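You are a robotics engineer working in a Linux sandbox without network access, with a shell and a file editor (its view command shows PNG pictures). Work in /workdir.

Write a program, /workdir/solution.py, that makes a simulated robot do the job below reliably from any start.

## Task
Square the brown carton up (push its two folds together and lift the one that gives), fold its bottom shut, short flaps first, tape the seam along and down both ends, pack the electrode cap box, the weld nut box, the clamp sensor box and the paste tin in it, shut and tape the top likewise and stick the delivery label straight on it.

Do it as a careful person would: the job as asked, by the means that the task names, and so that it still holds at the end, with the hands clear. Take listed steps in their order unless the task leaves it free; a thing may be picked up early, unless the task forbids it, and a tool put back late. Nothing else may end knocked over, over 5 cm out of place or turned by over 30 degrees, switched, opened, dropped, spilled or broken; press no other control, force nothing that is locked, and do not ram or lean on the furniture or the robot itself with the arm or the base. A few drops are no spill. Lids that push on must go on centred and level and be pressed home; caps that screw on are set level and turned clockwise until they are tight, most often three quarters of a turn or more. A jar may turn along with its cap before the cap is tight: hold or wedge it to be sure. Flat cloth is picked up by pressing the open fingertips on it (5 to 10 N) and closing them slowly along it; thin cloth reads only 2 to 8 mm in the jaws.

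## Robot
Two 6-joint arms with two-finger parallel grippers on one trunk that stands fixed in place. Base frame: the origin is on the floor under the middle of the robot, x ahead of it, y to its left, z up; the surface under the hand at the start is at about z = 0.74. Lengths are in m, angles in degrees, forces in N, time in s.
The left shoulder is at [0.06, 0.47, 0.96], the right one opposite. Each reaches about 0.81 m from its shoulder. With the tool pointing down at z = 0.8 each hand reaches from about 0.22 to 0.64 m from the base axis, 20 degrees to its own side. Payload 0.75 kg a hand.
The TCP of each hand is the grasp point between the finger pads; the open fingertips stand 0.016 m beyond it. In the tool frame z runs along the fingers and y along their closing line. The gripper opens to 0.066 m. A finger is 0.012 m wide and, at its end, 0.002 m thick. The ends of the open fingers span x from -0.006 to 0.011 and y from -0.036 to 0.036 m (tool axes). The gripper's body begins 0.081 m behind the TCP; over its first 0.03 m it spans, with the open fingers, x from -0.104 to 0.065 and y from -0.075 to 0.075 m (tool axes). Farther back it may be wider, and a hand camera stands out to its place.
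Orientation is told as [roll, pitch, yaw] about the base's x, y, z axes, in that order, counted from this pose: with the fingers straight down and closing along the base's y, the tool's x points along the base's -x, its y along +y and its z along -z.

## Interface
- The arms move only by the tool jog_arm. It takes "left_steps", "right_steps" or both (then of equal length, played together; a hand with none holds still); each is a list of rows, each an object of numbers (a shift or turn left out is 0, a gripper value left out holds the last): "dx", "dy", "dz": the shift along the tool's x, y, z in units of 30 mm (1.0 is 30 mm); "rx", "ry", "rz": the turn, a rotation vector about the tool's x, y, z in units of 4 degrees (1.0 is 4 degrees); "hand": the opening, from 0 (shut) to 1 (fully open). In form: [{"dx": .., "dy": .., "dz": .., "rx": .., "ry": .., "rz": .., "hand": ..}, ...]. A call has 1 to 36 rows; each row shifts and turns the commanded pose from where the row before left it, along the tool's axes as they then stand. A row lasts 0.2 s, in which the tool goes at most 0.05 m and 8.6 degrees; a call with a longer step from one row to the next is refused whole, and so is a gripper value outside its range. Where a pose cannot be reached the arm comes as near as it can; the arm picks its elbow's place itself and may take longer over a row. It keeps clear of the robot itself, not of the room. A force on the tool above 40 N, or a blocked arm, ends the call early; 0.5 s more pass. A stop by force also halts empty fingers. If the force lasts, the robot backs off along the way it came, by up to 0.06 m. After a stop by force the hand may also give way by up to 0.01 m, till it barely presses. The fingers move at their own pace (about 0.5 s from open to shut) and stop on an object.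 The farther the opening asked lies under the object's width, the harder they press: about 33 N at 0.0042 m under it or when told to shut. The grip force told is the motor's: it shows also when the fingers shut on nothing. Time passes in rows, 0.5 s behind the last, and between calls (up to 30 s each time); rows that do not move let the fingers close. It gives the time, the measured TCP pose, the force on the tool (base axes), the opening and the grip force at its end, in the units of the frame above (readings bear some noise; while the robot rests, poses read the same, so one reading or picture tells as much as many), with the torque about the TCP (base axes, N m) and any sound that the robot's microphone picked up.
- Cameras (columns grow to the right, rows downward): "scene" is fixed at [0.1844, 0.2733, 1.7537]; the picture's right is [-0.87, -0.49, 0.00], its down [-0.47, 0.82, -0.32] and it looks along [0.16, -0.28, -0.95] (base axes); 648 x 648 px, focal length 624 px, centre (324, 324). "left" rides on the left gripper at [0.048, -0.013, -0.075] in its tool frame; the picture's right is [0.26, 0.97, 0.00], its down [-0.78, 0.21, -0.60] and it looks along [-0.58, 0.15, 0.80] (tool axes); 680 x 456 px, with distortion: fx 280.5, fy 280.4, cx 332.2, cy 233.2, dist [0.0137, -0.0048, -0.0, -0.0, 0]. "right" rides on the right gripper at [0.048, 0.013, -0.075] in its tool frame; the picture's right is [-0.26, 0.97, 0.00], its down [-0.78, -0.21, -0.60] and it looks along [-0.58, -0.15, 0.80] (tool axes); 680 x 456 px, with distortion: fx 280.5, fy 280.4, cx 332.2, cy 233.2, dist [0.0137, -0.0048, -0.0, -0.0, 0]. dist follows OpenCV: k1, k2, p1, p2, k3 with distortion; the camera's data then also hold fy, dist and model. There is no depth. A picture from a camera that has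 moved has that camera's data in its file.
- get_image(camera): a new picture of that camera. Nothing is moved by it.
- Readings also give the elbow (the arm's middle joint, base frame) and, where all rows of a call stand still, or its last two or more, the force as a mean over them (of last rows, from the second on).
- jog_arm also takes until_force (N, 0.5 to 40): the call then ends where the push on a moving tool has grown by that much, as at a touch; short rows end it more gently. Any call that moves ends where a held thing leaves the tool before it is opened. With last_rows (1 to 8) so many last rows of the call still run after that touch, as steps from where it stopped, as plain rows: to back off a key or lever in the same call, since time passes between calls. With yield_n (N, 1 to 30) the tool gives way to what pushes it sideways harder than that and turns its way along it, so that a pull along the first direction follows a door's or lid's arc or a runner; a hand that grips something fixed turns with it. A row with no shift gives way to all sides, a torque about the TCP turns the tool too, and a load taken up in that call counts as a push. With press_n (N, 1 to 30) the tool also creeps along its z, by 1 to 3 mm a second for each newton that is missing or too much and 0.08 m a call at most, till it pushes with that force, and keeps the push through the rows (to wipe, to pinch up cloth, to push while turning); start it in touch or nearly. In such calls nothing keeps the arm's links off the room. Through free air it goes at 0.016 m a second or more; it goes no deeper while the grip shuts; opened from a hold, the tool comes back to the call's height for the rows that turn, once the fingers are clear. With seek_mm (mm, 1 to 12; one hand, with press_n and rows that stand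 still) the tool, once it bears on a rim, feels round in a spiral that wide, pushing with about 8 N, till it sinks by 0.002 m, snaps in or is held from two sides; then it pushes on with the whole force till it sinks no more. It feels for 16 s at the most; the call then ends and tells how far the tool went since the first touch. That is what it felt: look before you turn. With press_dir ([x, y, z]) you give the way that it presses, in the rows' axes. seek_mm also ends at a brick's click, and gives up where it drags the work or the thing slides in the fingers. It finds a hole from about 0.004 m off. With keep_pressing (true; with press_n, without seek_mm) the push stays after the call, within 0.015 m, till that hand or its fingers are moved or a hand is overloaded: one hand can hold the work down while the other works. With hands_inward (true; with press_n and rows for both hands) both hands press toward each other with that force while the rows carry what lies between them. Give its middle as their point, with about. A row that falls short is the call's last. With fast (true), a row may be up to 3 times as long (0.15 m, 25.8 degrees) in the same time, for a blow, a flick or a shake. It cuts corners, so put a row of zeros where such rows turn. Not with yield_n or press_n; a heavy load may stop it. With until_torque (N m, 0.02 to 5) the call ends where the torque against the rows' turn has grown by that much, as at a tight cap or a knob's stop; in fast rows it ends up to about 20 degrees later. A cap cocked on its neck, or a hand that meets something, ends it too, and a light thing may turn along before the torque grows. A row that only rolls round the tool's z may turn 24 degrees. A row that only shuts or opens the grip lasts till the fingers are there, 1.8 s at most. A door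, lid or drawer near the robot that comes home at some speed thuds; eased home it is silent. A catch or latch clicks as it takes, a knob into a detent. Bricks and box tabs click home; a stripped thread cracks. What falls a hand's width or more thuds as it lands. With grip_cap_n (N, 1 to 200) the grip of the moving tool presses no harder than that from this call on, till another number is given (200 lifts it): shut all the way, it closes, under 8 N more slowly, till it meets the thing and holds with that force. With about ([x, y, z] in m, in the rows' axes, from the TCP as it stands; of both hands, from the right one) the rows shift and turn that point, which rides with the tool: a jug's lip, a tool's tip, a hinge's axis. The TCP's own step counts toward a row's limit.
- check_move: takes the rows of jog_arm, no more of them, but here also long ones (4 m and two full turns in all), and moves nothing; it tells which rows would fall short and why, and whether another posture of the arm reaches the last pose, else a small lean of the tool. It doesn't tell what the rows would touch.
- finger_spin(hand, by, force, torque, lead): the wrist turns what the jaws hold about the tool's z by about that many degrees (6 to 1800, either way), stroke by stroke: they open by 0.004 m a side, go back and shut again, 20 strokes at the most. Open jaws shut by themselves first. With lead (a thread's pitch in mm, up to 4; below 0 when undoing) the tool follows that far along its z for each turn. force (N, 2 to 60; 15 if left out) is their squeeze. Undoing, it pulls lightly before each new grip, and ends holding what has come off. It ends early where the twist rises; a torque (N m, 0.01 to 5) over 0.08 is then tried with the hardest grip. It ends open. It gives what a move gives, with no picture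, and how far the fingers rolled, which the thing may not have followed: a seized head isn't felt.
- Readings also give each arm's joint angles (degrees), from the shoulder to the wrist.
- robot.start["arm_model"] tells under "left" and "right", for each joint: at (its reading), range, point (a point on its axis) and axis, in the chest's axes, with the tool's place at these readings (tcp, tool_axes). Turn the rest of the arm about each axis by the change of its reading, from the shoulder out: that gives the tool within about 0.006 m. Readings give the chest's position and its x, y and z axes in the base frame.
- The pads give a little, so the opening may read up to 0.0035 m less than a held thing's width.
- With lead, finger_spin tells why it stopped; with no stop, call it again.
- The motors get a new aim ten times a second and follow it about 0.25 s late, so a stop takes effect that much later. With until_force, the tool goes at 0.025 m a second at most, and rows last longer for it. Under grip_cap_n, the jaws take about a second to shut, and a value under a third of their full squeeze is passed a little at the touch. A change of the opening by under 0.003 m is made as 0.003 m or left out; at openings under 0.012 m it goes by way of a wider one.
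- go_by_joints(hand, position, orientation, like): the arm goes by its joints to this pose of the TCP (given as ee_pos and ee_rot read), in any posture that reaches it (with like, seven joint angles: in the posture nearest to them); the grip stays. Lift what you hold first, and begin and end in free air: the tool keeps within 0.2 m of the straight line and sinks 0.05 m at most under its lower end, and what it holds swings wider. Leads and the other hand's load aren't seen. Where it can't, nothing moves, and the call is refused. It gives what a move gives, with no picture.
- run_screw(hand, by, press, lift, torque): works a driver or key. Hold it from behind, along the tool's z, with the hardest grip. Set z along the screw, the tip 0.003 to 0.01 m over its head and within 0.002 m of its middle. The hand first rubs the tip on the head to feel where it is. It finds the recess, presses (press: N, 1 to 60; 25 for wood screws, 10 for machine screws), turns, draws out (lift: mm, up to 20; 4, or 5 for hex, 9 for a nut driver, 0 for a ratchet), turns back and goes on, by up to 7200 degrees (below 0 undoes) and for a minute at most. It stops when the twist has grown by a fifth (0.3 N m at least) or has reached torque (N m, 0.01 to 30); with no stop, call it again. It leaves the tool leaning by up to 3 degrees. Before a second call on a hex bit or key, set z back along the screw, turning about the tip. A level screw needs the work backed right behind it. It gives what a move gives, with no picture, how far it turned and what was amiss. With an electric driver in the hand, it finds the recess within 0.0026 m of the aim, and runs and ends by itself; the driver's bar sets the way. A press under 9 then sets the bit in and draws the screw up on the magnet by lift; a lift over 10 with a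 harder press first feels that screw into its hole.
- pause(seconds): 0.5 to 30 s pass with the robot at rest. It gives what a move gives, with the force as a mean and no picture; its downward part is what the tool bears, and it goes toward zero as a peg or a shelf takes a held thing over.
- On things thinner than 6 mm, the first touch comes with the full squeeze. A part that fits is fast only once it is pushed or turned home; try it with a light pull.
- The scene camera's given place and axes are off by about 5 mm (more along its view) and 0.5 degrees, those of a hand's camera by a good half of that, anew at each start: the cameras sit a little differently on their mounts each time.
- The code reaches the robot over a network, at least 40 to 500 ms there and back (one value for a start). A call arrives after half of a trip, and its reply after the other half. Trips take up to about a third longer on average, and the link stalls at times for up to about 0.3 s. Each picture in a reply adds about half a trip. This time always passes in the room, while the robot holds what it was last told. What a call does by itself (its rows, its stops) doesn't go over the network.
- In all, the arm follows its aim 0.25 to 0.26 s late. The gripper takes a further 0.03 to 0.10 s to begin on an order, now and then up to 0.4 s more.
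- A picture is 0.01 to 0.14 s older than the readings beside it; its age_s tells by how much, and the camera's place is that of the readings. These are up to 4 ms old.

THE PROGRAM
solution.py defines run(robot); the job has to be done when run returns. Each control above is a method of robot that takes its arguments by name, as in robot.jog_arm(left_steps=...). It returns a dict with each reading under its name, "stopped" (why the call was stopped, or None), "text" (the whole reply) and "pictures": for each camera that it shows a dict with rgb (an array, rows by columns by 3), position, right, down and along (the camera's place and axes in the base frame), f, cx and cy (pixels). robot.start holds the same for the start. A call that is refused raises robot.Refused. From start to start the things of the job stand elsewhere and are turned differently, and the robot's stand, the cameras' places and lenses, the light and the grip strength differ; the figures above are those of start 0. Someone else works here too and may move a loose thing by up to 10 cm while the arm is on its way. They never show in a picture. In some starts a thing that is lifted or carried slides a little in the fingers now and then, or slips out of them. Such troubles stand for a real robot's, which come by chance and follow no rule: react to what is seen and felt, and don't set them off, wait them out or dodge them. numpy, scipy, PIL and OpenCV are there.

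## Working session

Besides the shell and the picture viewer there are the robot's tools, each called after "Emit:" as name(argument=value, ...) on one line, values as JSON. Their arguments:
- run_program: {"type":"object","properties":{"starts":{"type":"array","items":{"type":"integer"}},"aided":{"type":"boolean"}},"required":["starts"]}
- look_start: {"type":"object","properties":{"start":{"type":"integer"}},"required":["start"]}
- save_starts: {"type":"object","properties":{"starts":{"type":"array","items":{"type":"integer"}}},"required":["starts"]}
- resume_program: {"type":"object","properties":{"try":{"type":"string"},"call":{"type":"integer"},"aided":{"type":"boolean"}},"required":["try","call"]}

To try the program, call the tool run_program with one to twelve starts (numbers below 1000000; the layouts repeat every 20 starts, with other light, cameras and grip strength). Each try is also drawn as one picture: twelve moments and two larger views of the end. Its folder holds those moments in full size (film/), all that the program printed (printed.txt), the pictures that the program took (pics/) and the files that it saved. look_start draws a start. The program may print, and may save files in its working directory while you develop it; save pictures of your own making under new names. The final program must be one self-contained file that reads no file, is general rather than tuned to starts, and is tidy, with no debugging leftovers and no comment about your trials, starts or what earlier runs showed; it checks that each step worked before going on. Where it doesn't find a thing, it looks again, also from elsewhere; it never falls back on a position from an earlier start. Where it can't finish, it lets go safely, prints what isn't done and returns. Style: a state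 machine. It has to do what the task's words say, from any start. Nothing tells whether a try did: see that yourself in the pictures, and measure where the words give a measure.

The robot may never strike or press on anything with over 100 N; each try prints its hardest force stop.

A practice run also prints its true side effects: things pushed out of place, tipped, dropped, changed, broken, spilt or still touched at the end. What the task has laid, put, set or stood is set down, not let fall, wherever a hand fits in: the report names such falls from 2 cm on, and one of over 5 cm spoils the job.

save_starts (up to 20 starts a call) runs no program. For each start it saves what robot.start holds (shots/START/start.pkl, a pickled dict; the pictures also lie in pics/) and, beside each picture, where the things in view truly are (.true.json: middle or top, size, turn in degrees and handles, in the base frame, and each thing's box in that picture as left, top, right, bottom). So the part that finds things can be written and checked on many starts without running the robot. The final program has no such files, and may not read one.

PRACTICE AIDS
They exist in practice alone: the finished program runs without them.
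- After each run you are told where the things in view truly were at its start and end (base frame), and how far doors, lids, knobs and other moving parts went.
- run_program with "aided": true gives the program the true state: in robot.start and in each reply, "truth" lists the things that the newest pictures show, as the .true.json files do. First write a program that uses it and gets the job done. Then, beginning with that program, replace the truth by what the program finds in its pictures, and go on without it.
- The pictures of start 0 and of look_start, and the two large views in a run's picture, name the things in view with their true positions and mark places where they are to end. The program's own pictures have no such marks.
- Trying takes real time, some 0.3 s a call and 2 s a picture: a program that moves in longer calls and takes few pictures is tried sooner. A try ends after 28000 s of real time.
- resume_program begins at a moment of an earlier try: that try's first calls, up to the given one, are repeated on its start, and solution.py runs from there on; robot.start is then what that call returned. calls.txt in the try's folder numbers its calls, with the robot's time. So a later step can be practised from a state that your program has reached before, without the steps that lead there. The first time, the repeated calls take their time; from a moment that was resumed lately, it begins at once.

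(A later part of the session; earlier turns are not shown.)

```bash
cd /workdir; cat src/50_ways.py src/65_hands.py
```

```text
# ---------------------------------------------------------------- the hands' ways

SKIMMING, LAST_STRETCH = 0.0015, 0.015


def leaning(side, tilt, spin=0.0):
    """Tool axes that point `tilt` degrees from straight down toward the other arm, closing along x till spun."""
    s = SIDES[side]
    return axes_zx((0, s * sind(tilt), -cosd(tilt)), vec(0, -s * cosd(tilt), -sind(tilt))) @ turn(spin * Z)


def opening_way(side, carton, goal, slant, along, lean=40, rise=0.006):
    """Come down to the table beside a fold of the lying carton; squeeze the folds; lift the right one; swing it up.

    A flat carton gives only to a push right at its creases, so the fingertips bear there, the right one `rise` over
    the table, and it is opened half way. Else the right finger bears with its flank, and the underside is dragged to `goal`.
    """
    tip = vec(0.0025 + 0.0085 * np.sign(slant), 0, 0.016)
    start, underside = carton.spread, carton.underside() @ Pose(0.003 * Y)

    def key(angle, force, gap=0.0, height=None, down=0, pace=0.008):
        frame = underside if carton.is_flat() else underside.toward(goal, np.interp(angle, (max(start, 37), max(start + 1, 75)), (0, 1)))
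        upper = vec(along, -LENGTH / 2 - WIDTH * cosd(angle), CARD + WIDTH * sind(angle))
        lower = vec(along, LENGTH / 2, CARD)
        if side == "left":
            point, force = vec(along, LENGTH / 2 + 0.005 + 0.3 * gap, SKIMMING + np.interp(angle, (30, 40), (0, 0.003))), min(force, 14)
            R = from_euler((np.interp(angle, (60, 90), (-lean, -42)), 0, np.interp(angle, (45, 80), (slant, 0))))
        elif carton.is_flat():
            point, R, down = upper - (0, 0.002 + gap, CARD + WIDTH * sind(start) - rise), from_euler((35, 0, -slant)), 0
        else:
            point, R, down = upper - (0, 0.004 + gap, 0.01), from_euler((10 - 0.15 * angle, -slant, 0)), 0
        point[2] = point[2] if height is None else height
        return Key(frame @ tool_at(point, R, tip), 0, frame.R @ (SIDES[side] * force * unit(lower - upper) - down * Z), pace)

    over = 0.07 + WIDTH * sind(start) * (side == "right")
    lowest = SKIMMING if side == "left" or carton.is_flat() else None
    arrive = [key(start, 0, 0.02, over), key(start, 0, 0.017, lowest and 0.012, pace=0.012), key(start, 0, 0.017, lowest, pace=0.003)]
    squeeze = [key(start, 0, 0.017, lowest and 0.009), key(start, 0, 0.012, down=3, pace=0.004), key(start, 0, down=3, pace=0.004),
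               key(start, 10, down=3)] + [key(start, 16, down=3)] * 2 * carton.is_flat()
    forces = {6: 16, 9: 18, 12: 16, 16: 13, 22: 11, 30: 8, 37: 6, 45: 5, 55: 4, 65: 4, 75: 3, 83: 3, 90: 3}
    lift = [key(angle, force, down=3, pace=0.003 if angle < 15 else 0.006) for angle, force in forces.items() if start < angle <= 30]
    swing = [key(angle, force) for angle, force in forces.items() if max(start, 30) < angle <= (45 if carton.is_flat() else 90)]
    leave = [key(30, 4), key(20, 0), key(20, 0, 0.03, 0.01 if side == "left" else None), key(20, 0, 0.03, over + 0.02)]
    return [arrive, squeeze, lift, swing] + [leave] * carton.is_flat()


def creasing_way(underside, slant, along, farthest=135):
    """The right hand bears on the lying carton's upper right fold; it rocks that past square, so that it stays square."""
    def key(angle, press, off=0.0):
        radial = vec(0, -cosd(angle), sind(angle))
        fold = vec(along, -LENGTH / 2 - 0.002 - off, 0.0055 + off) + WIDTH * radial
        return Key(underside @ tool_at(fold, from_euler((-30, -slant, 0)), vec(0.0025, 0.005, 0.0013)), 0, -press * underside.R @ radial, 0.008)

    return [[key(93, 0), key(96, 5)], [key(angle, 5) for angle in np.linspace(105, farthest, 4)],
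            [key(angle, 0) for angle in np.linspace(farthest, 88, 5)] + [key(88, 0, 0.03)]]


def carrying_way(side, start, end, contact, roll, spin):
    """Pinch the carton between its end walls, lift it, roll it about its length and set it down.

    `start` and `end` are the level poses of its middle, `contact` is where the hands bear, counted from
    there. The left hand is a pivot; the right one turns the carton with its two open fingers.
    """
    s = SIDES[side]

    def key(middle, rolled=0.0, force=14.0, gap=0.002, pace=0.012):
        point = turn(rolled * Y) @ contact - s * (LENGTH / 2 + CARD / 2 + gap) * Y
        if side == "left" or not roll:
            R, opening = leaning(side, 50, spin), 0
        else:
            R, opening = turn((spin + rolled) * Y) @ leaning(side, 90 - 12 * cosd(spin + rolled)), 0.055
        return Key(middle @ tool_at(point, R), opening, s * force * middle.R[:, 1], pace)

    height = 0.95 if roll else start.p[2] + 0.025
    lifted, above = (Pose((*pose.p[:2], height), pose.R) for pose in (start, end))
    turning = lifted.toward(above, 0.5) if not roll else Pose((max(end.p[0], 0.36), *above.p[1:]), start.toward(end, 0.5).R)
    keys = [key(start, force=0, gap=0.025), key(start, force=0, pace=0.006), key(start), key(start), key(lifted)]
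    keys += [key(turning, rolled) for rolled in np.linspace(0, roll, 1 + abs(roll) // 30)]
    return [keys + [key(above, roll), key(end + 0.012 * Z, roll), key(end + -0.001 * Z, roll, pace=0.005),
                    key(end, roll, 0), key(end, roll, 0, 0.025, 0.006)]]


def short_flap_way(side, carton, bearing):
    """Fold a short flap in with one finger, rolling the hand so that the other brings the front flap over it; draw out."""
    s = SIDES[side]
    wall = carton.flap(1, side, 0) @ Pose(R=turn(s * 90 * Z))

    def key(angle, spin=0, opening=FULL_OPENING, gap=0.004, inward=0, down=0, out=0.0, pace=0.015):
        radius = np.interp(angle, (0, 90), (0.05, 0.035))
        tip = vec(-0.034, s * (radius * sind(angle) - gap * cosd(angle) - out), radius * cosd(angle) + gap * sind(angle) + 0.4 * out)
        pose = Pose(wall(tip), carton.pose.R @ turn(bearing * Z) @ leaning(side, 62, s * spin)) @ Pose((0, s * (opening / 2 + 0.001), -0.016))
        return Key(pose, opening, wall.R @ vec(0, s * inward, -down), pace)

    outside, inside = key(90, 90, gap=0.008, out=0.09, pace=0.01), key(90, 90, gap=0.008, pace=0.01)
    keys = [outside, inside]
    if not carton.short_flaps_in():
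        keys = [key(0, gap=0.03), key(0, gap=0.008, pace=0.01)]
        keys += [key(angle, inward=np.interp(angle, (0, 42, 98), (0, 4, 0)), down=6 * angle / 98) for angle in range(7, 99, 7)]
        keys += [key(98, spin, gap=0.002, down=6) for spin in (30, 60)]
    keys += [key(98, 90, opening, gap=0.002, down=6) for opening in (FULL_OPENING, 0.022, 0.022)]
    return [keys, [key(98, 90, gap=0.002, down=4), inside, outside]]


def back_flap_way(carton, slant):
    """The right hand comes round the back flap's edge; swings it most of the way down; slips off it."""
    def key(angle, opening, out=0.0, down=0):
        flap = carton.flap(1, "back", angle)
        ahead = cosd(slant) * flap.R[:, 1] - sind(slant) * flap.R[:, 2]
        return Key(Pose(flap(0, -0.115, 0.066) - out * ahead, axes_zy(ahead, flap.R[:, 0])), opening, -down * Z, 0.012)

    start = min(carton.flaps[2], 70)
    return [[key(start, 0.04, 0.05), key(start, 0.04)], [key(angle, 0, down=4) for angle in np.linspace(start, 75, 7)[1:]],
            [key(75, 0.012), key(75, 0.012), key(75, 0.012, 0.05)]]


def holding_way(carton, tilt):
    """The left hand presses both long flaps shut, with a finger on each."""
    return [[Key(tool_at(carton.pose(0, 0.085, HALF_HEIGHT + height), carton.pose.R @ leaning("left", tilt)), FULL_OPENING, -down * Z, 0.004)
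             for height, down in ((0.035, 0), (0.002, 18))]]


def front_flap_way(carton, tilt):
    """One finger of the left hand swings the front flap down while the other comes over the back flap; both press them shut."""
    R = carton.pose.R @ leaning("left", tilt)

    def key(angle, gap=0.004, down=0):
        tip = carton.flap(1, "front", angle)(gap, -0.085, np.interp(angle, (35, 75), (0.068, 0.056)))
        return Key(tool_at(tip, R, vec(0, -FULL_OPENING / 2 - 0.001, 0.016)), FULL_OPENING, -down * Z, 0.01)

    return [[key(30, 0.025)] + [key(angle, down=down) for angle, down in zip(np.linspace(30, 75, 7), np.linspace(1, 8, 7))],
            holding_way(carton, tilt)[0][1:]]


def steadying_way(carton, across, bearing, tilt):
    """The left hand bears on the end of a long flap, clear of the seam; with its flank, since a fingertip would dig in."""
    R = carton.pose.R @ turn(bearing * Z) @ leaning("left", tilt, -90)
    return [[Key(tool_at(carton.pose(across, 0.098, HALF_HEIGHT + height), R), 0, -down * Z, pace)
             for height, down, pace in ((0.03, 0, 0.01), (0.005, 0, 0.008), (0.005, 15, 0.008))]]


def gun_over(carton, y, z, lean, tip=0):
    """The tape gun's pose with its roller at this place in the carton's middle plane."""
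    return carton.pose @ Pose((0, y, z), axes_zx(-X, vec(0, -sind(lean), -cosd(lean))) @ turn(tip * Y)) @ Pose(-ROLLER)


def taping_way(carton, grip, near, far, tip):
    """The tape gun's way: up the right end; over its edge and along the seam to the middle; on till it touches the left end; down that; away.

    `grip` is the tool's pose in the gun's axes, `near` and `far` are the gun's leans at the two ends. Over the first edge
    it is tipped sideways by `tip`, to keep the wrist bent. On the ends, the roller's drag would pry the gun from the fingers
    or dig it in, so there it bears lightly, and is pressed on after each short stretch.
    """
    def key(y, z, lean, push=(0, 0), pace=0.008, tip=0):
        return Key(gun_over(carton, y, z, lean, tip) @ grip, None, carton.pose.R @ vec(0, *push), pace)

    end, top = HALF_LENGTH + ROLLER_RADIUS, HALF_HEIGHT + ROLLER_RADIUS
    stations = HALF_HEIGHT - vec(0.016, 0.029, 0.042, 0.055)
    low = stations[-1]
    rising = [key(-end - 0.03, HALF_HEIGHT - 0.035, near)]
    for z in HALF_HEIGHT - vec(0.037, 0.028, 0.019, 0.01, 0.002):
        rising += [key(-end - 0.002, z, near, pace=0.005), key(-end, z, near, (9, -2)), key(-end, z, near, (9, -2)), key(-end - 0.002, z, near)]
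    along = [key(-end, top, near, (5, 3), 0.005), key(-end + 0.004, top + 0.01, near + 10, (4, 3), 0.004, tip),
             key(-HALF_LENGTH + 0.01, top + 0.01, -15, (3, 0), 0.004, tip), key(-HALF_LENGTH + 0.014, top, -5, (2, -9), 0.004),
             key(0, top, -5, (1, -9))]
    corner = [(HALF_LENGTH + 0.02 * cosd(angle), HALF_HEIGHT + 0.02 * sind(angle)) for angle in (75, 45, 15)]
    onward = [key(HALF_LENGTH - 0.008, top, -5, (1, -9))]
    onward += [key(y, z, lean, pace=0.004) for (y, z), lean in zip(corner, np.linspace(-5, far, 5)[1:4])]
    onward += [key(end + 0.01, stations[0], far, pace=0.005), key(end, stations[0], far, (-7, 0), 0.004)]
    down = []
    for above, below in zip(stations, stations[1:]):
        down += [key(end, above, far, (-2, 0)), key(end, below, far, (-3, 0), 0.004), key(end + 0.005, below, far, pace=0.004),
                 key(end, below, far, (-7, 0), 0.003)]
    away = [key(end + 0.005, low, far), key(end + 0.035, low + 0.01, 45), key(end + 0.06, low + 0.05, 25),
            key(end + 0.06, top + 0.1, 0, pace=0.012)]
    return [rising, along, onward, down, away]


def lowering_way(pose, opening, height=0.08):
    """Come straight down to a pose."""
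    return [[Key(pose + rise * Z, opening, pace=pace) for rise, pace in ((height, 0.015), (0.04, 0.012), (LAST_STRETCH, 0.005), (0, 0.005))]]


def packing_way(carton, item, grip, spin, lean):
    """Lower an item into its corner of the carton, with the hand leaning toward the middle."""
    across, along = item.slot
    _, width, height = item.size
    R = turn(-across * 19 * Y) @ turn(along * lean * X) @ turn(spin * Z)
    rest = vec(across * 0.039, along * 0.052, 2 * CARD - HALF_HEIGHT + (np.abs(R[2]) @ item.size) / 2)
    return [[Key(carton.pose @ Pose(rest * (inward, inward, 1) + rise * Z, R) @ grip, None, pace=pace)
             for inward, rise, pace in ((0.5, 0.21, 0.015), (0.85, 0.09, 0.012), (0.95, 0.045, 0.008), (1, LAST_STRETCH, 0.004), (1, 0, 0.004))]]


def label_grip(skew, flip):
    """The tool's pose in the label's axes as it pinches the label's near end by its faces."""
    return tool_at(LABEL_PINCH, turn(skew * Z) @ axes_zy(X, flip * Z))


def tipped(label, pitch, shift=0 * Z):
    """The label's pose as its pinched end is shifted, and tipped so that its far end points down."""
    return label @ Pose(LABEL_PINCH + shift, turn(pitch * Y)) @ Pose(-LABEL_PINCH)


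def peeling_way(label, grip, pitch):
    """Come round the label's overhanging end; peel it off the feeder."""
    pinch = tipped(label, pitch) @ grip
    return [[Key(pinch + -back * pinch.R[:, 2], 0.03, pace=pace) for back, pace in ((0.06, 0.015), (0.02, 0.01), (0, 0.004))],
            [Key(tipped(label, pitch, vec(ahead, 0, up)) @ grip, 0, pace=pace) for ahead, up, pace in ((0.017, 0.06, 0.004), (0.01, 0.11, 0.008))]]


def laying_way(place, grip, pitch):
    """Set the label's far end down and lower the rest round it; draw the fingers out from under it."""
    free = LABEL_SIZE[0] / 2 - LABEL_PINCH[0]

    def key(slope, up=0.0, back=0.0, opening=0.0, pace=0.004):
        return Key(tipped(place, pitch, vec(free * (1 - cosd(slope)) - back, 0, free * sind(slope) + up)) @ grip, opening, pace=pace)

    return [[key(pitch, 0.04)], [key(pitch, 0.01, pace=0.008)] + [key(slope) for slope in np.linspace(pitch, 4, 4)],
            [key(4, 0.005, opening=0.012), key(4, 0.005, 0.035, 0.012, 0.003), key(4, 0.04, 0.08, 0.012, 0.01)]]


def dabbing_way(place, stations, opening, tilt, spin):
    """The right hand presses the label down at each station along it, and stays on the last."""
    R = place.R @ turn(90 * Z) @ leaning("right", tilt, spin)
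    keys = [Key(tool_at(place(along, 0, height), R), opening, -down * Z, 0.006)
            for along in stations for height, down in ((0.008, 0), (0, 2), (0, 8), (0.002, 0), (0.008, 0))]
    return [[Key(keys[0].pose + 0.04 * Z, opening)] + keys[:-2], [Key(keys[-1].pose + 0.04 * Z, opening, pace=0.01)]]


# ---------------------------------------------------------------- planning and looking

PARK = vec(-55, -42, 122, 0, 80, 0)


class Way:
    """A hand's keys in stages, with what was chosen for them, how well the arm gets through them, and its joint path."""

    def __init__(self, side, stages=(), choice=None, merit=-np.inf, path=None):
        self.side, self.stages, self.choice, self.merit, self.path = side, list(stages), choice, merit, path

    def moved(self, shift):
        stages = [[Key(shift @ key.pose, key.opening, shift.R @ key.push, key.pace) for key in stage] for stage in self.stages]
        return Way(self.side, stages, self.choice, self.merit, self.path)


def first_good(options, merit=lambda option: option.merit, good=0.8):
    """The first option that is good enough, else the best one."""
    best = None
    for option in options:
        if best is None or merit(option) > merit(best):
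            best = option
        if merit(best) > good:
            break
    return best


def least_merit(ways):
    return min(way.merit for way in ways)


class Hands:
    """Chooses the hands' ways among the things on the bench, and takes hands and cameras where they are needed."""

    def __init__(self, robot):
        self.arms = Arms(robot)
        self.bench = Bench(robot, self.arms)

    def choose(self, side, make, choices, clear, touched=(), good=0.8, holding=None, bend=1):
        """The way `make(choice)` for the first of the choices that the arm manages well, else for the best.

        `holding` tells what the hand will hold by then, if not what it holds now; `bend` is the side to which the wrist is best bent.
        """
        clear, touched = Crowd(clear), Crowd(list(touched) + FURNITURE)
        arm, best = copy.copy(self.arms[side]), Way(side)
        if holding:
            arm.load, arm.width = holding, holding.width
        for choice in choices:
            stages = make(choice)
            merit, path = arm.rehearse(sum(stages, []), clear, touched, bend, best.merit)
            if merit > best.merit:
                best = Way(side, stages, choice, merit, path)
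            if merit > good:
                break
        return best

    def with_room(self, move):
        """Make a free move; if it finds no way, park the idle hands and try again."""
        try:
            move()
        except NoWay:
            for side in ("left", "right", "left"):
                if self.arms[side].idle():
                    with suppress(NoWay):
                        self.park(side)
            move()

    def enter(self, *ways):
        """Take the hands to where their ways begin."""
        def move():
            for way in ways:
                arm, second = self.arms[way.side], self.arms[other(way.side)]
                crowd = Crowd(second.solids())
                if len(ways) == 1 and second.idle() and min(arm.clearance(q, crowd, arm.width) for q in way.path) < 0.012:
                    self.park(second.side)
                self.arms.travel(way.side, way.path[0], self.bench.things(), way.stages[0][0].opening)

        for way in ways:
            if way.merit < 0:
                raise Failed(f"the {way.side} hand cannot get at its work")
        self.with_room(move)

    def follow(self, *ways):
        """Go through the next stage of each way, in step."""
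        self.arms.follow(**{way.side: way.stages.pop(0) for way in ways})

    def shift(self, side, shift, opening=None):
        """Move a hand straight by so much, no longer pushing."""
        goal = self.arms[side].goal
        self.arms.follow(**{side: [Key(goal), Key(goal + shift, opening, pace=0.012)]})

    def back_off(self, side):
        """Take a hand out of whatever it may touch, in short straight steps."""
        arm = self.arms[side]
        crowd = Crowd(self.bench.things() + FURNITURE + self.arms[other(side)].solids())

        def merit(direction):
            path = arm.line(arm.q, [Key(arm.goal + length * direction) for length in (0.01, 0.025, 0.04)])
            if not path or min(map(comfort, path)) < min(0, comfort(arm.q)):
                return -np.inf
            return np.mean([arm.clearance(q, crowd, arm.width) for q in path]) + 0.006 * direction @ natural

        for _ in range(4):
            natural = -arm.goal.R[:, 2] if arm.load is NOTHING else Z
            directions = [unit(natural + aside) for aside in (0 * Z, Z, -X, Y, -Y, 2 * Y, -2 * Y, X)]
            if arm.clearance(arm.q, crowd, arm.width) < 0.025 and merit(max(directions, key=merit)) > -np.inf:
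                self.shift(side, 0.04 * max(directions, key=merit))

    def watch(self, target, offsets):
        self.with_room(lambda: [self.aim(side, target, offset) for side, offset in offsets.items()])

    def aim(self, side, target, offset):
        """Take a hand's camera to about `offset` from the target, with the target clear of the fingers."""
        arm, things = self.arms[side], self.bench.things()
        crowd = Crowd(things + FURNITURE + self.arms[other(side)].solids())
        toward = unit((shoulder(side) - target - offset) * (1, 1, 0))
        options = []
        for detour in (0 * Z, 0.06 * Z, 0.06 * toward, 0.06 * toward + 0.07 * Z, 0.14 * toward, 0.14 * toward + 0.1 * Z, 0.24 * toward):
            eye = target + offset + detour
            for roll in range(0, 360, 15):
                camera = Pose(eye, axes_zx(target - eye, vec(1, 0.2, 0.1)) @ turn(roll * Z) @ turn(-20 * X))
                q = arm.reach(camera @ CAMERA_ON_TOOL[side].inverse())
                if q is not None and comfort(q) > 0.6:
                    options.append((norm((q - arm.q) * (1, 1, 1, 0.6, 0.6, 0.4)) + 1000 * norm(detour), q))
        for _, q in sorted(options, key=lambda option: option[0]):
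            if arm.clearance(q, crowd, FULL_OPENING) > 0.035:
                return self.arms.travel(side, q, things, FULL_OPENING if arm.load is NOTHING else None)
        self.park(side)

    def park(self, side):
        if np.abs(self.arms[side].q - PARK).max() > 5:
            self.arms.travel(side, PARK, self.bench.things(), FULL_OPENING if self.arms[side].load is NOTHING else None)

    def look_round(self, name, find, target, *sides):
        """Find a thing near the target with the scene camera and these hands' cameras, from one place after another."""
        for bearing, distance, height in ((0, 0.28, 0.22), (30, 0.2, 0.3), (-30, 0.3, 0.28)):
            self.watch(target, {side: turn(SIDES[side] * (bearing - 100) * Z) @ vec(distance, 0, height) for side in sides})
            if find(self.bench.pictures(*sides)):
                return
        raise Failed(f"the {name} is not to be seen")

    def approach(self, name, find, where, plan):
        """Take the hands to the ways that `plan` gives, and give these once the thing is seen to be still there."""
        confirmed = False
        for _ in range(4):
            ways, before = plan(), where()
            sides = [way.side for way in ways]
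            self.enter(*ways)
            seen = find(self.bench.pictures(*sides))
            if confirmed and not seen:
                return ways
            if not seen:
                self.look_round(name, find, before.p, *sides)
            distance, angle = before.gap(where())
            confirmed = distance < 0.012 and angle < 6
            if confirmed and seen:
                return [way.moved(where() @ before.inverse()) for way in ways]
        raise Failed(f"the {name} does not stay in its place")
```

```bash
cd /workdir; cat src/20_arms.py
```

```text
# ---------------------------------------------------------------- arms

UPPER_ARM, FOREARM, HAND = vec(0.06, 0, 0.3), 0.3, 0.2
JOINT_RANGE = np.array([[-165, 165], [-98, 67], [17, 173], [-168, 168], [-98, 112], [-168, 168]], float)
FRICTION = vec(0.11, 0.12, 0.36, 0.22, 0.22, 0.16)
FRICTION_PER_NM = vec(0, 0.08, 0, 0, 0, 0)
SAG_PER_NM = vec(0, 0.18, 0.06, 0.7, 0.3, 0.8)
GIVE_PER_NM = vec(0.85, 0.22, 0.25, 1.0, 0.8, 1.0)
FARTHEST_AIM = 0.048


def shoulder(side):
    return vec(0.06, -0.47 * SIDES[side], 0.96)


def chain(side, q):
    """Tool pose, and a point on each joint's axis with that axis."""
    s = SIDES[side]
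    base = turn(s * q[0] * Z)
    upper = base @ turn(q[1] * Y)
    fore = base @ turn((q[1] + q[2]) * Y)
    elbow = shoulder(side) + upper @ UPPER_ARM
    wrist = elbow + FOREARM * fore[:, 2]
    rolled = fore @ turn(s * q[3] * Z)
    R = rolled @ turn(q[4] * Y) @ turn(s * q[5] * Z)
    points = np.array([shoulder(side), shoulder(side), elbow, wrist, wrist, wrist])
    axes = np.array([s * Z, base[:, 1], base[:, 1], s * fore[:, 2], rolled[:, 1], s * R[:, 2]])
    return Pose(wrist + HAND * R[:, 2], R), points, axes


def forward(side, q):
    return chain(side, q)[0]


def postures(side, pose):
    """The joint angles that give a tool pose, whatever their ranges: with the wrist bent down, and bent up."""
    s = SIDES[side]
    w = pose.p - HAND * pose.R[:, 2] - shoulder(side)
    a, b = norm(UPPER_ARM), FOREARM
    cosine = (w @ w - a * a - b * b) / (2 * a * b)
    if abs(cosine) > 1:
        return []
    bend, crank = np.degrees(np.arccos(cosine)), heading(UPPER_ARM[[2, 0]])
    lean = heading((w[2], np.hypot(w[0], w[1]))) - heading((a + b * cosine, b * sind(bend))) - crank
    M = (turn(heading(w) * Z) @ turn((lean + bend + crank) * Y)).T @ pose.R
    pitch = np.degrees(np.arccos(np.clip(M[2, 2], -1, 1)))
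    roll, spin = heading(M[:2, 2]), heading((-M[2, 0], M[2, 1]))
    return [vec(s * heading(w), lean, bend + crank, s * wrap(roll + flip), sign * pitch, s * wrap(spin + flip))
            for flip, sign in ((0, 1), (180, -1))]


def inverse(side, pose, near=None):
    """Joint angles for a tool pose (nearest to `near`, else with the wrist bent down), or None."""
    q = min(postures(side, pose), key=lambda q: -q[4] if near is None else np.abs(q - near).sum(), default=None)
    return q if q is not None and np.all(q >= JOINT_RANGE[:, 0]) and np.all(q <= JOINT_RANGE[:, 1]) else None


class Load:
    """A thing in a hand: the tool's pose in its axes, its width there, and its solids, centre of mass and working point."""

    def __init__(self, thing, grip, width, solids, mass=0.0, centre=(0, 0, 0), point=None):
        self.thing, self.grip, self.width, self.mass = thing, grip, width, mass
        held = grip.inverse()
        self.solids, self.centre = [solid.moved(held) for solid in solids], held(centre)
        self.point = FINGERTIP if point is None else held(point)
        self.skin = np.vstack([np.zeros((0, 3))] + [solid.skin(0.02) for solid in self.solids])


NOTHING = Load(None, Pose(), 0, [])


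def weight_torques(side, q, load):
    """The torque of the arm's and its load's weight about each joint."""
    tool, points, axes = chain(side, q)
    masses = [(2, 0.8, (points[1] + points[2]) / 2), (3, 0.9, (points[2] + points[3]) / 2),
              (6, 0.75, tool(-0.015, 0, -0.105)), (6, load.mass, tool(load.centre))]
    torques = np.zeros(6)
    for joints, mass, centre in masses:
        arm = centre - points[:joints]
        torques[:joints] += 9.81 * mass * (axes[:joints, 1] * arm[:, 0] - axes[:joints, 0] * arm[:, 1])
    return torques


def push_torques(side, q, force, point):
    """The joint torques with which the tool's `point` pushes with `force`."""
    tool, points, axes = chain(side, q)
    return np.cross(axes, tool(point) - points) @ force


def comfort(q):
    """At least 1 where the joints are well inside their ranges and the arm is not stretched out."""
    return min((q - JOINT_RANGE[:, 0]).min(), (JOINT_RANGE[:, 1] - q).min(), q[2] - 42, abs(q[4]) - 2) / 12


def least_bend(a, b):
    """How near the wrist comes to being straight between two sets of joint angles."""
    start, end = (q[4] * vec(cosd(q[3]), sind(q[3])) for q in (a, b))
    part = np.clip(start @ (start - end) / max(norm(end - start) ** 2, 1e-9), 0, 1)
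    return norm(start + part * (end - start)) * (a[4] * b[4] > 0)


class Key:
    """A moment on a hand's way: the tool's pose, its opening (None holds it) and the force that it pushes with.

    `pace` is how far the tool may go in one row on its way there.
    """

    def __init__(self, pose, opening=None, push=(0, 0, 0), pace=0.015):
        self.pose, self.opening, self.push, self.pace = pose, opening, np.array(push, float), pace

    def rows_to(self, key, point):
        distance, angle = (self.pose @ Pose(point)).gap(key.pose @ Pose(point))
        shutting = 0 if None in (self.opening, key.opening) else abs(key.opening - self.opening)
        return int(np.ceil(max(distance / key.pace, angle / 5, norm(key.push - self.push) / 4, shutting / 0.008, 1) - 1e-6))

    def toward(self, key, part, point):
        pose = (self.pose @ Pose(point)).toward(key.pose @ Pose(point), part) @ Pose(-point)
        opening = key.opening if None in (self.opening, key.opening) else self.opening + part * (key.opening - self.opening)
        return Key(pose, opening, self.push + part * (key.push - self.push))


def filled_in(keys):
    """The keys, with more of them between those that lie far apart."""
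    full = keys[:1]
    for a, b in zip(keys, keys[1:]):
        distance, angle = a.pose.gap(b.pose)
        count = int(max(distance / 0.035, angle / 16)) + 1
        full += [a.toward(b, i / count, FINGERTIP) for i in range(1, count + 1)]
    return full


class Arm:
    """One arm. Its poses are true ones: the joints' zero errors, sag and friction are allowed for."""

    def __init__(self, side):
        self.side = side
        self.zero, self.shift = np.zeros(6), np.zeros(3)
        self.load = NOTHING

    def recalibrate(self, zero, shift):
        self.q = self.q + zero - self.zero
        self.zero, self.shift = zero, shift

    def read(self, reply):
        self.angles = np.delete(np.array(reply[self.side + "_joint angles"], float), 2)
        self.width, self.force = float(reply[self.side + "_width"]), vec(*reply[self.side + "_wrist_force"])

    def at(self, q):
        return forward(self.side, q) + self.shift

    def reach(self, pose, near=None):
        return inverse(self.side, pose + -self.shift, near)

    @property
    def pose(self):
        return self.at(self.angles + self.zero)

    @property
    def goal(self):
        return self.at(self.q)

    @property
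    def key(self):
        return Key(self.goal, self.opening, self.push, 0.004)

    def idle(self):
        return self.load is NOTHING and not self.push.any()

    def has_lost_load(self):
        return self.width < self.load.width - 0.008

    def take_measured(self):
        """The robot has set its command so that the arm stays where it is; that command is only roughly known."""
        self.lead, self.push, self.opening, self.adrift = np.zeros(6), np.zeros(3), None, True
        self.q = self.angles + self.zero
        self.sent = forward(self.side, self.angles - 0.65 * SAG_PER_NM * weight_torques(self.side, self.q, NOTHING))

    def command_for(self, q):
        """Step the goal to q; gives the joint angles to ask for so that the arm gets there."""
        self.lead = np.clip(self.lead + (q - self.q) / 0.2, -1, 1)
        self.q = q
        torques = weight_torques(self.side, q, self.load)
        friction = FRICTION + FRICTION_PER_NM * np.abs(torques)
        give = GIVE_PER_NM * push_torques(self.side, q, self.push, self.load.point)
        if give.any():
            give *= min(1, FARTHEST_AIM / max(norm(forward(self.side, q + give).p - forward(self.side, q).p), 1e-6))
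        return q - self.zero - SAG_PER_NM * torques + self.lead * friction + give

    def row_to(self, pose, opening):
        """The row of jog_arm that takes the command on to this pose."""
        step, self.sent = self.sent.inverse() @ pose, pose
        row = dict(zip(("dx", "dy", "dz", "rx", "ry", "rz"), np.r_[step.p / 0.03, rotvec(step.R) / 4].tolist()))
        if opening is not None:
            self.opening, row["hand"] = opening, float(np.clip(opening / FULL_OPENING, 0, 1))
        return row

    def frames(self, q):
        tool, points, axes = chain(self.side, q)
        return tool + self.shift, Pose(points[3] + self.shift, axes_zy(points[3] - points[2], axes[4]))

    def solids(self, q=None, width=None):
        tool, forearm = self.frames(self.q if q is None else q)
        parts = hand_solids(self.width if width is None else width) + self.load.solids
        return [part.moved(tool) for part in parts] + [FOREARM_PART.moved(forearm)]

    def clearance(self, q, crowd, width):
        """How far the arm is from the crowd; without a width, the fingers and what they hold do not count."""
        tool, forearm = self.frames(q)
        hand = WRIST_SKIN if width is None else np.vstack([hand_skin(width), self.load.skin])
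        return min(crowd.distance(tool(hand)), crowd.distance(forearm(FOREARM_SKIN)))

    def line(self, start, keys):
        """Joint angles for a row of keys, or None where the arm cannot follow them."""
        path = [start]
        for key in keys:
            path.append(self.reach(key.pose, path[-1]))
            if path[-1] is None or np.abs(path[-1] - path[-2]).max() > 100:
                return None
        return path[1:]

    def rehearse(self, keys, clear, touched, bend, bar):
        """How well the arm would get through the keys (1 at best, below 0 if not at all), and its joint path.

        It is to keep off the crowd `clear`; only its fingers may touch the crowd `touched`.
        Ways that do no better than `bar` are not followed up.
        """
        best = (-np.inf, None)
        if not all(postures(self.side, key.pose + -self.shift) for key in keys):
            return best
        keys = filled_in(keys)
        for first in postures(self.side, keys[0].pose + -self.shift):
            path = self.line(first, keys)
            if path:
                straightest = min(map(least_bend, [first] + path, path))
                merit, width = min(1, (straightest - 2) / 12, *map(comfort, path)) - 0.1 * (first[4] * bend < 0), self.width
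                for q, key in zip(path, keys):
                    width = width if key.opening is None else key.opening
                    if merit > max(bar, best[0]):
                        merit = min(merit, self.clearance(q, clear, width) / 0.02, self.clearance(q, touched, None) / 0.015)
                best = max(best, (merit, path), key=lambda found: found[0])
        return best


def other(side):
    return "left" if side == "right" else "right"


def joint_steps(side, start, end, step, swing):
    """Even steps of the joints, in each of which the tool goes and turns no more than so much."""
    samples = [forward(side, q) for q in np.linspace(start, end, 7)]
    count = max(6 * max(d / step, a / swing) for d, a in (a.gap(b) for a, b in zip(samples, samples[1:])))
    count = max(count, np.abs(end - start).max() / (1.6 * swing), 1)
    return list(np.linspace(start, end, int(np.ceil(count)) + 1)[1:])


def flips(a, b):
    return a[4] * b[4] < 0


def bent(q, like):
    """The joint angles with the wrist clearly bent, to the same side as in `like`."""
    return np.r_[q[:4], np.sign(like[4]) * max(abs(q[4]), 9), q[5]]


def through(stops):
    """The route through these joint angles, on which the wrist passes its straight position with the other joints at rest."""
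    route = stops[:1]
    for a, b in zip(stops, stops[1:]):
        route += [bent(a + (b - a) * a[4] / (a[4] - b[4]), q) for q in (a, b) if flips(a, b)] + [b]
    return route


def find_route(arm, end, crowd, width, margin, barred):
    """Joint angles, from where the arm is to `end`, between which it moves clear of the crowd.

    The wrist flips only with much room round it, and not near the `barred` places.
    """
    side, start = arm.side, arm.q
    ends = [(forward(side, q)(FINGERTIP), arm.clearance(q, crowd, width)) for q in (start, end)]

    def free(a, b):
        steps = joint_steps(side, a, b, 0.015, 5.0)
        if flips(a, b):
            return all(arm.clearance(q, crowd, width) > 0.055 and all(norm(arm.at(q).p - place) > 0.06 for place in barred) for q in (a, b))
        for q in steps[::-4] + steps:
            tip = forward(side, q)(FINGERTIP)
            needed = min(margin, *(gap - 0.003 + 0.1 * norm(tip - at) for at, gap in ends))
            if arm.clearance(q, crowd, width) < needed:
                return False
        return True

    chance = np.random.default_rng(0)

    def aside(q):
        for _ in range(20):
            pose = forward(side, q)
            shift = chance.uniform(0, 0.12) * Z - chance.uniform(0, 0.08) * pose.R[:, 2] + chance.normal(0, 0.03, 3)
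            found = inverse(side, pose + shift, q)
            if found is not None:
                return bent(found, found)
        return bent(q, q) - chance.uniform(3, 15) * np.eye(6)[1]

    def cost(route):
        return sum(norm((b - a) * (1, 1, 1, 0.4, 0.4, 0.25)) + 30 * flips(a, b) for a, b in zip(route, route[1:]))

    for stops in range(4):
        routes = [through([start] + [aside(start + (end - start) * part) for part in parts] + [end])
                  for parts in np.sort(np.clip(chance.uniform(-0.4, 1.4, (max(40 * stops, 1), stops)), 0, 1))]
        for route in sorted(routes, key=cost):
            if all(free(a, b) for a, b in sorted(zip(route, route[1:]), key=lambda leg: not flips(*leg))):
                return route
    raise NoWay(f"the {side} arm finds no free way")


class Arms:
    """Both arms, moved together through jog_arm."""

    def __init__(self, robot):
        self.robot = robot
        self.left, self.right = Arm("left"), Arm("right")
        self.sounds = Counter()
        self.note(robot.start)
        self.left.take_measured()
        self.right.take_measured()

    def __getitem__(self, side):
        return getattr(self, side)

    def note(self, reply):
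        self.left.read(reply)
        self.right.read(reply)
        self.sounds.update(re.findall(r"\w+", " ".join(re.findall(r"heard:(.*)", reply.get("text", "")))))

    def anchor(self, side, q):
        """Send a free arm by its joints to a goal near by, so that later steps count from a known place; tells whether it went."""
        arm = self[side]
        aimed = copy.copy(arm)
        command = aimed.command_for(q)
        pose = forward(side, command)
        try:
            reply = self.robot.go_by_joints(hand=side, position=pose.p.tolist(), orientation=to_euler(pose.R).tolist(),
                                            like=np.insert(command, 2, 0).tolist())
        except self.robot.Refused:
            return False
        arm.q, arm.lead, arm.sent, arm.adrift = q, aimed.lead, pose, False
        self.check(reply)
        return True

    def jog(self, **arguments):
        try:
            reply = self.robot.jog_arm(**arguments)
        except self.robot.Refused as refusal:
            reply = dict(self.robot.pause(seconds=0.5), stopped=f"refused: {refusal}")
        self.check(reply)

    def check(self, reply):
        """See that a move has run to its end with nothing lost."""
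        self.note(reply)
        if reply["stopped"]:
            self.left.take_measured()
            self.right.take_measured()
            raise Stopped(reply["stopped"])
        for side in SIDES:
            self[side].adrift |= f"{side} hand out of reach" in reply["text"]
            if self[side].has_lost_load():
                raise Failed(f"the {self[side].load.thing} has slipped out of the {side} hand")

    def play(self, paths):
        """Run equally long paths of joint angles, each with an opening and a push."""
        standing = {side: (self[side].q, self[side].opening, self[side].push) for side in SIDES}
        rows, owners = {side: [] for side in paths}, []
        for index, moments in enumerate(zip(*paths.values())):
            targets, count = {}, 1
            for side, (q, _, push) in zip(paths, moments):
                arm = self[side]
                arm.push, swing = push, np.abs(q - arm.q).max()
                targets[side] = forward(side, arm.command_for(q))
                distance, angle = arm.sent.gap(targets[side])
                count = max(count, distance / 0.048, angle / 8.3, swing / 12.5)
            for left in range(int(np.ceil(count)), 0, -1):
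                owners.append(index)
                for side, (_, opening, _) in zip(paths, moments):
                    rows[side].append(self[side].row_to(self[side].sent.toward(targets[side], 1 / left), opening))
        for first in range(0, len(owners), 36):
            try:
                self.jog(**{side + "_steps": rows[side][first:first + 36] for side in paths})
            except Stopped as stop:
                brushed = re.search(r"row (\d+) \((left|right) hand\): the held thing left", str(stop))
                if not brushed or self[brushed[2]].load is not NOTHING:
                    raise
                index = owners[min(first + int(brushed[1]), len(owners)) - 1]
                return self.play({side: paths.get(side, [standing[side]] * (owners[-1] + 1))[index:] for side in SIDES})

    def follow(self, **tracks):
        """Move one hand or both, in step, straight from key to key."""
        between = {side: [] for side in tracks}
        at = {side: self[side].key for side in tracks}
        for keys in zip(*tracks.values()):
            count = max(at[side].rows_to(key, self[side].load.point) for side, key in zip(tracks, keys))
            for side, key in zip(tracks, keys):
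                between[side] += [at[side].toward(key, i / count, self[side].load.point) for i in range(1, count + 1)]
                at[side] = key
        paths = {side: self[side].line(self[side].q, keys) for side, keys in between.items()}
        if None in paths.values():
            raise Failed("an arm cannot follow its path")
        self.play({side: [(q, key.opening, key.push) for q, key in zip(paths[side], between[side])] for side in tracks})

    def travel(self, side, end, things, opening=None, margin=0.025, barred=()):
        """A free move to joint angles, round the things and the other arm."""
        arm = self[side]
        crowd = Crowd(things + FURNITURE + self[other(side)].solids())
        if arm.clearance(end, crowd, arm.width if opening is None else opening) < 0 or len(barred) > 4:
            raise NoWay(f"there is no room where the {side} hand is to go")
        narrow = arm.width if opening is None else min(arm.width, opening)
        narrowing = opening if narrow == opening else None
        stops = find_route(arm, end, crowd, narrow, margin, barred)
        path = [arm.q] * (1 + int((arm.width - narrow) / 0.04))
        for a, b in zip(stops, stops[1:]):
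            if flips(a, b):
                # Rows cannot tell the arm how to pass through a straight wrist; it does that by its joints.
                self.play({side: [(q, narrowing, 0 * Z) for q in path]})
                if not self.anchor(side, b):
                    return self.travel(side, end, things, opening, margin, (*barred, arm.goal.p))
                path = []
            elif arm.load is NOTHING:
                path += joint_steps(side, a, b, 0.04, 7.5)
            else:
                path += [a + (b - a) * sind(angle) ** 2 for angle in np.linspace(0, 90, 3 + len(joint_steps(side, a, b, 0.02, 4)))]
        self.play({side: [(q, narrowing, 0 * Z) for q in path] + [(end, opening, 0 * Z)] * 2 * (narrowing != opening)})
        astray = norm(arm.pose.p - arm.goal.p) > 0.009 or np.abs(arm.angles + arm.zero - end).max() > 10
        if (arm.adrift or astray) and not self.anchor(side, end) and astray:
            self.left.take_measured()
            self.right.take_measured()
            raise Failed(f"the {side} arm has not got where it was to go")

    def sink(self, side, depth, step):
        """Lower a hand step by step, by `depth` at the most; tells whether it is held up."""
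        arm = self[side]
        start, free, lag = arm.goal, arm.force[2], max((arm.pose.p - arm.goal.p)[2], 0)
        for down in np.arange(step, depth + step / 2, step):
            self.follow(**{side: [Key(start + -down * Z)]})
            if (arm.pose.p - arm.goal.p)[2] > lag + 0.002 or arm.force[2] > free + 10:
                return True
        return False

    def grip(self, side, opening, force=200):
        self[side].opening = opening
        self.jog(grip_cap_n=force, **{side + "_steps": [{"hand": float(np.clip(opening / FULL_OPENING, 0, 1))}]})

    def wait(self, seconds):
        self.note(self.robot.pause(seconds=seconds))
```

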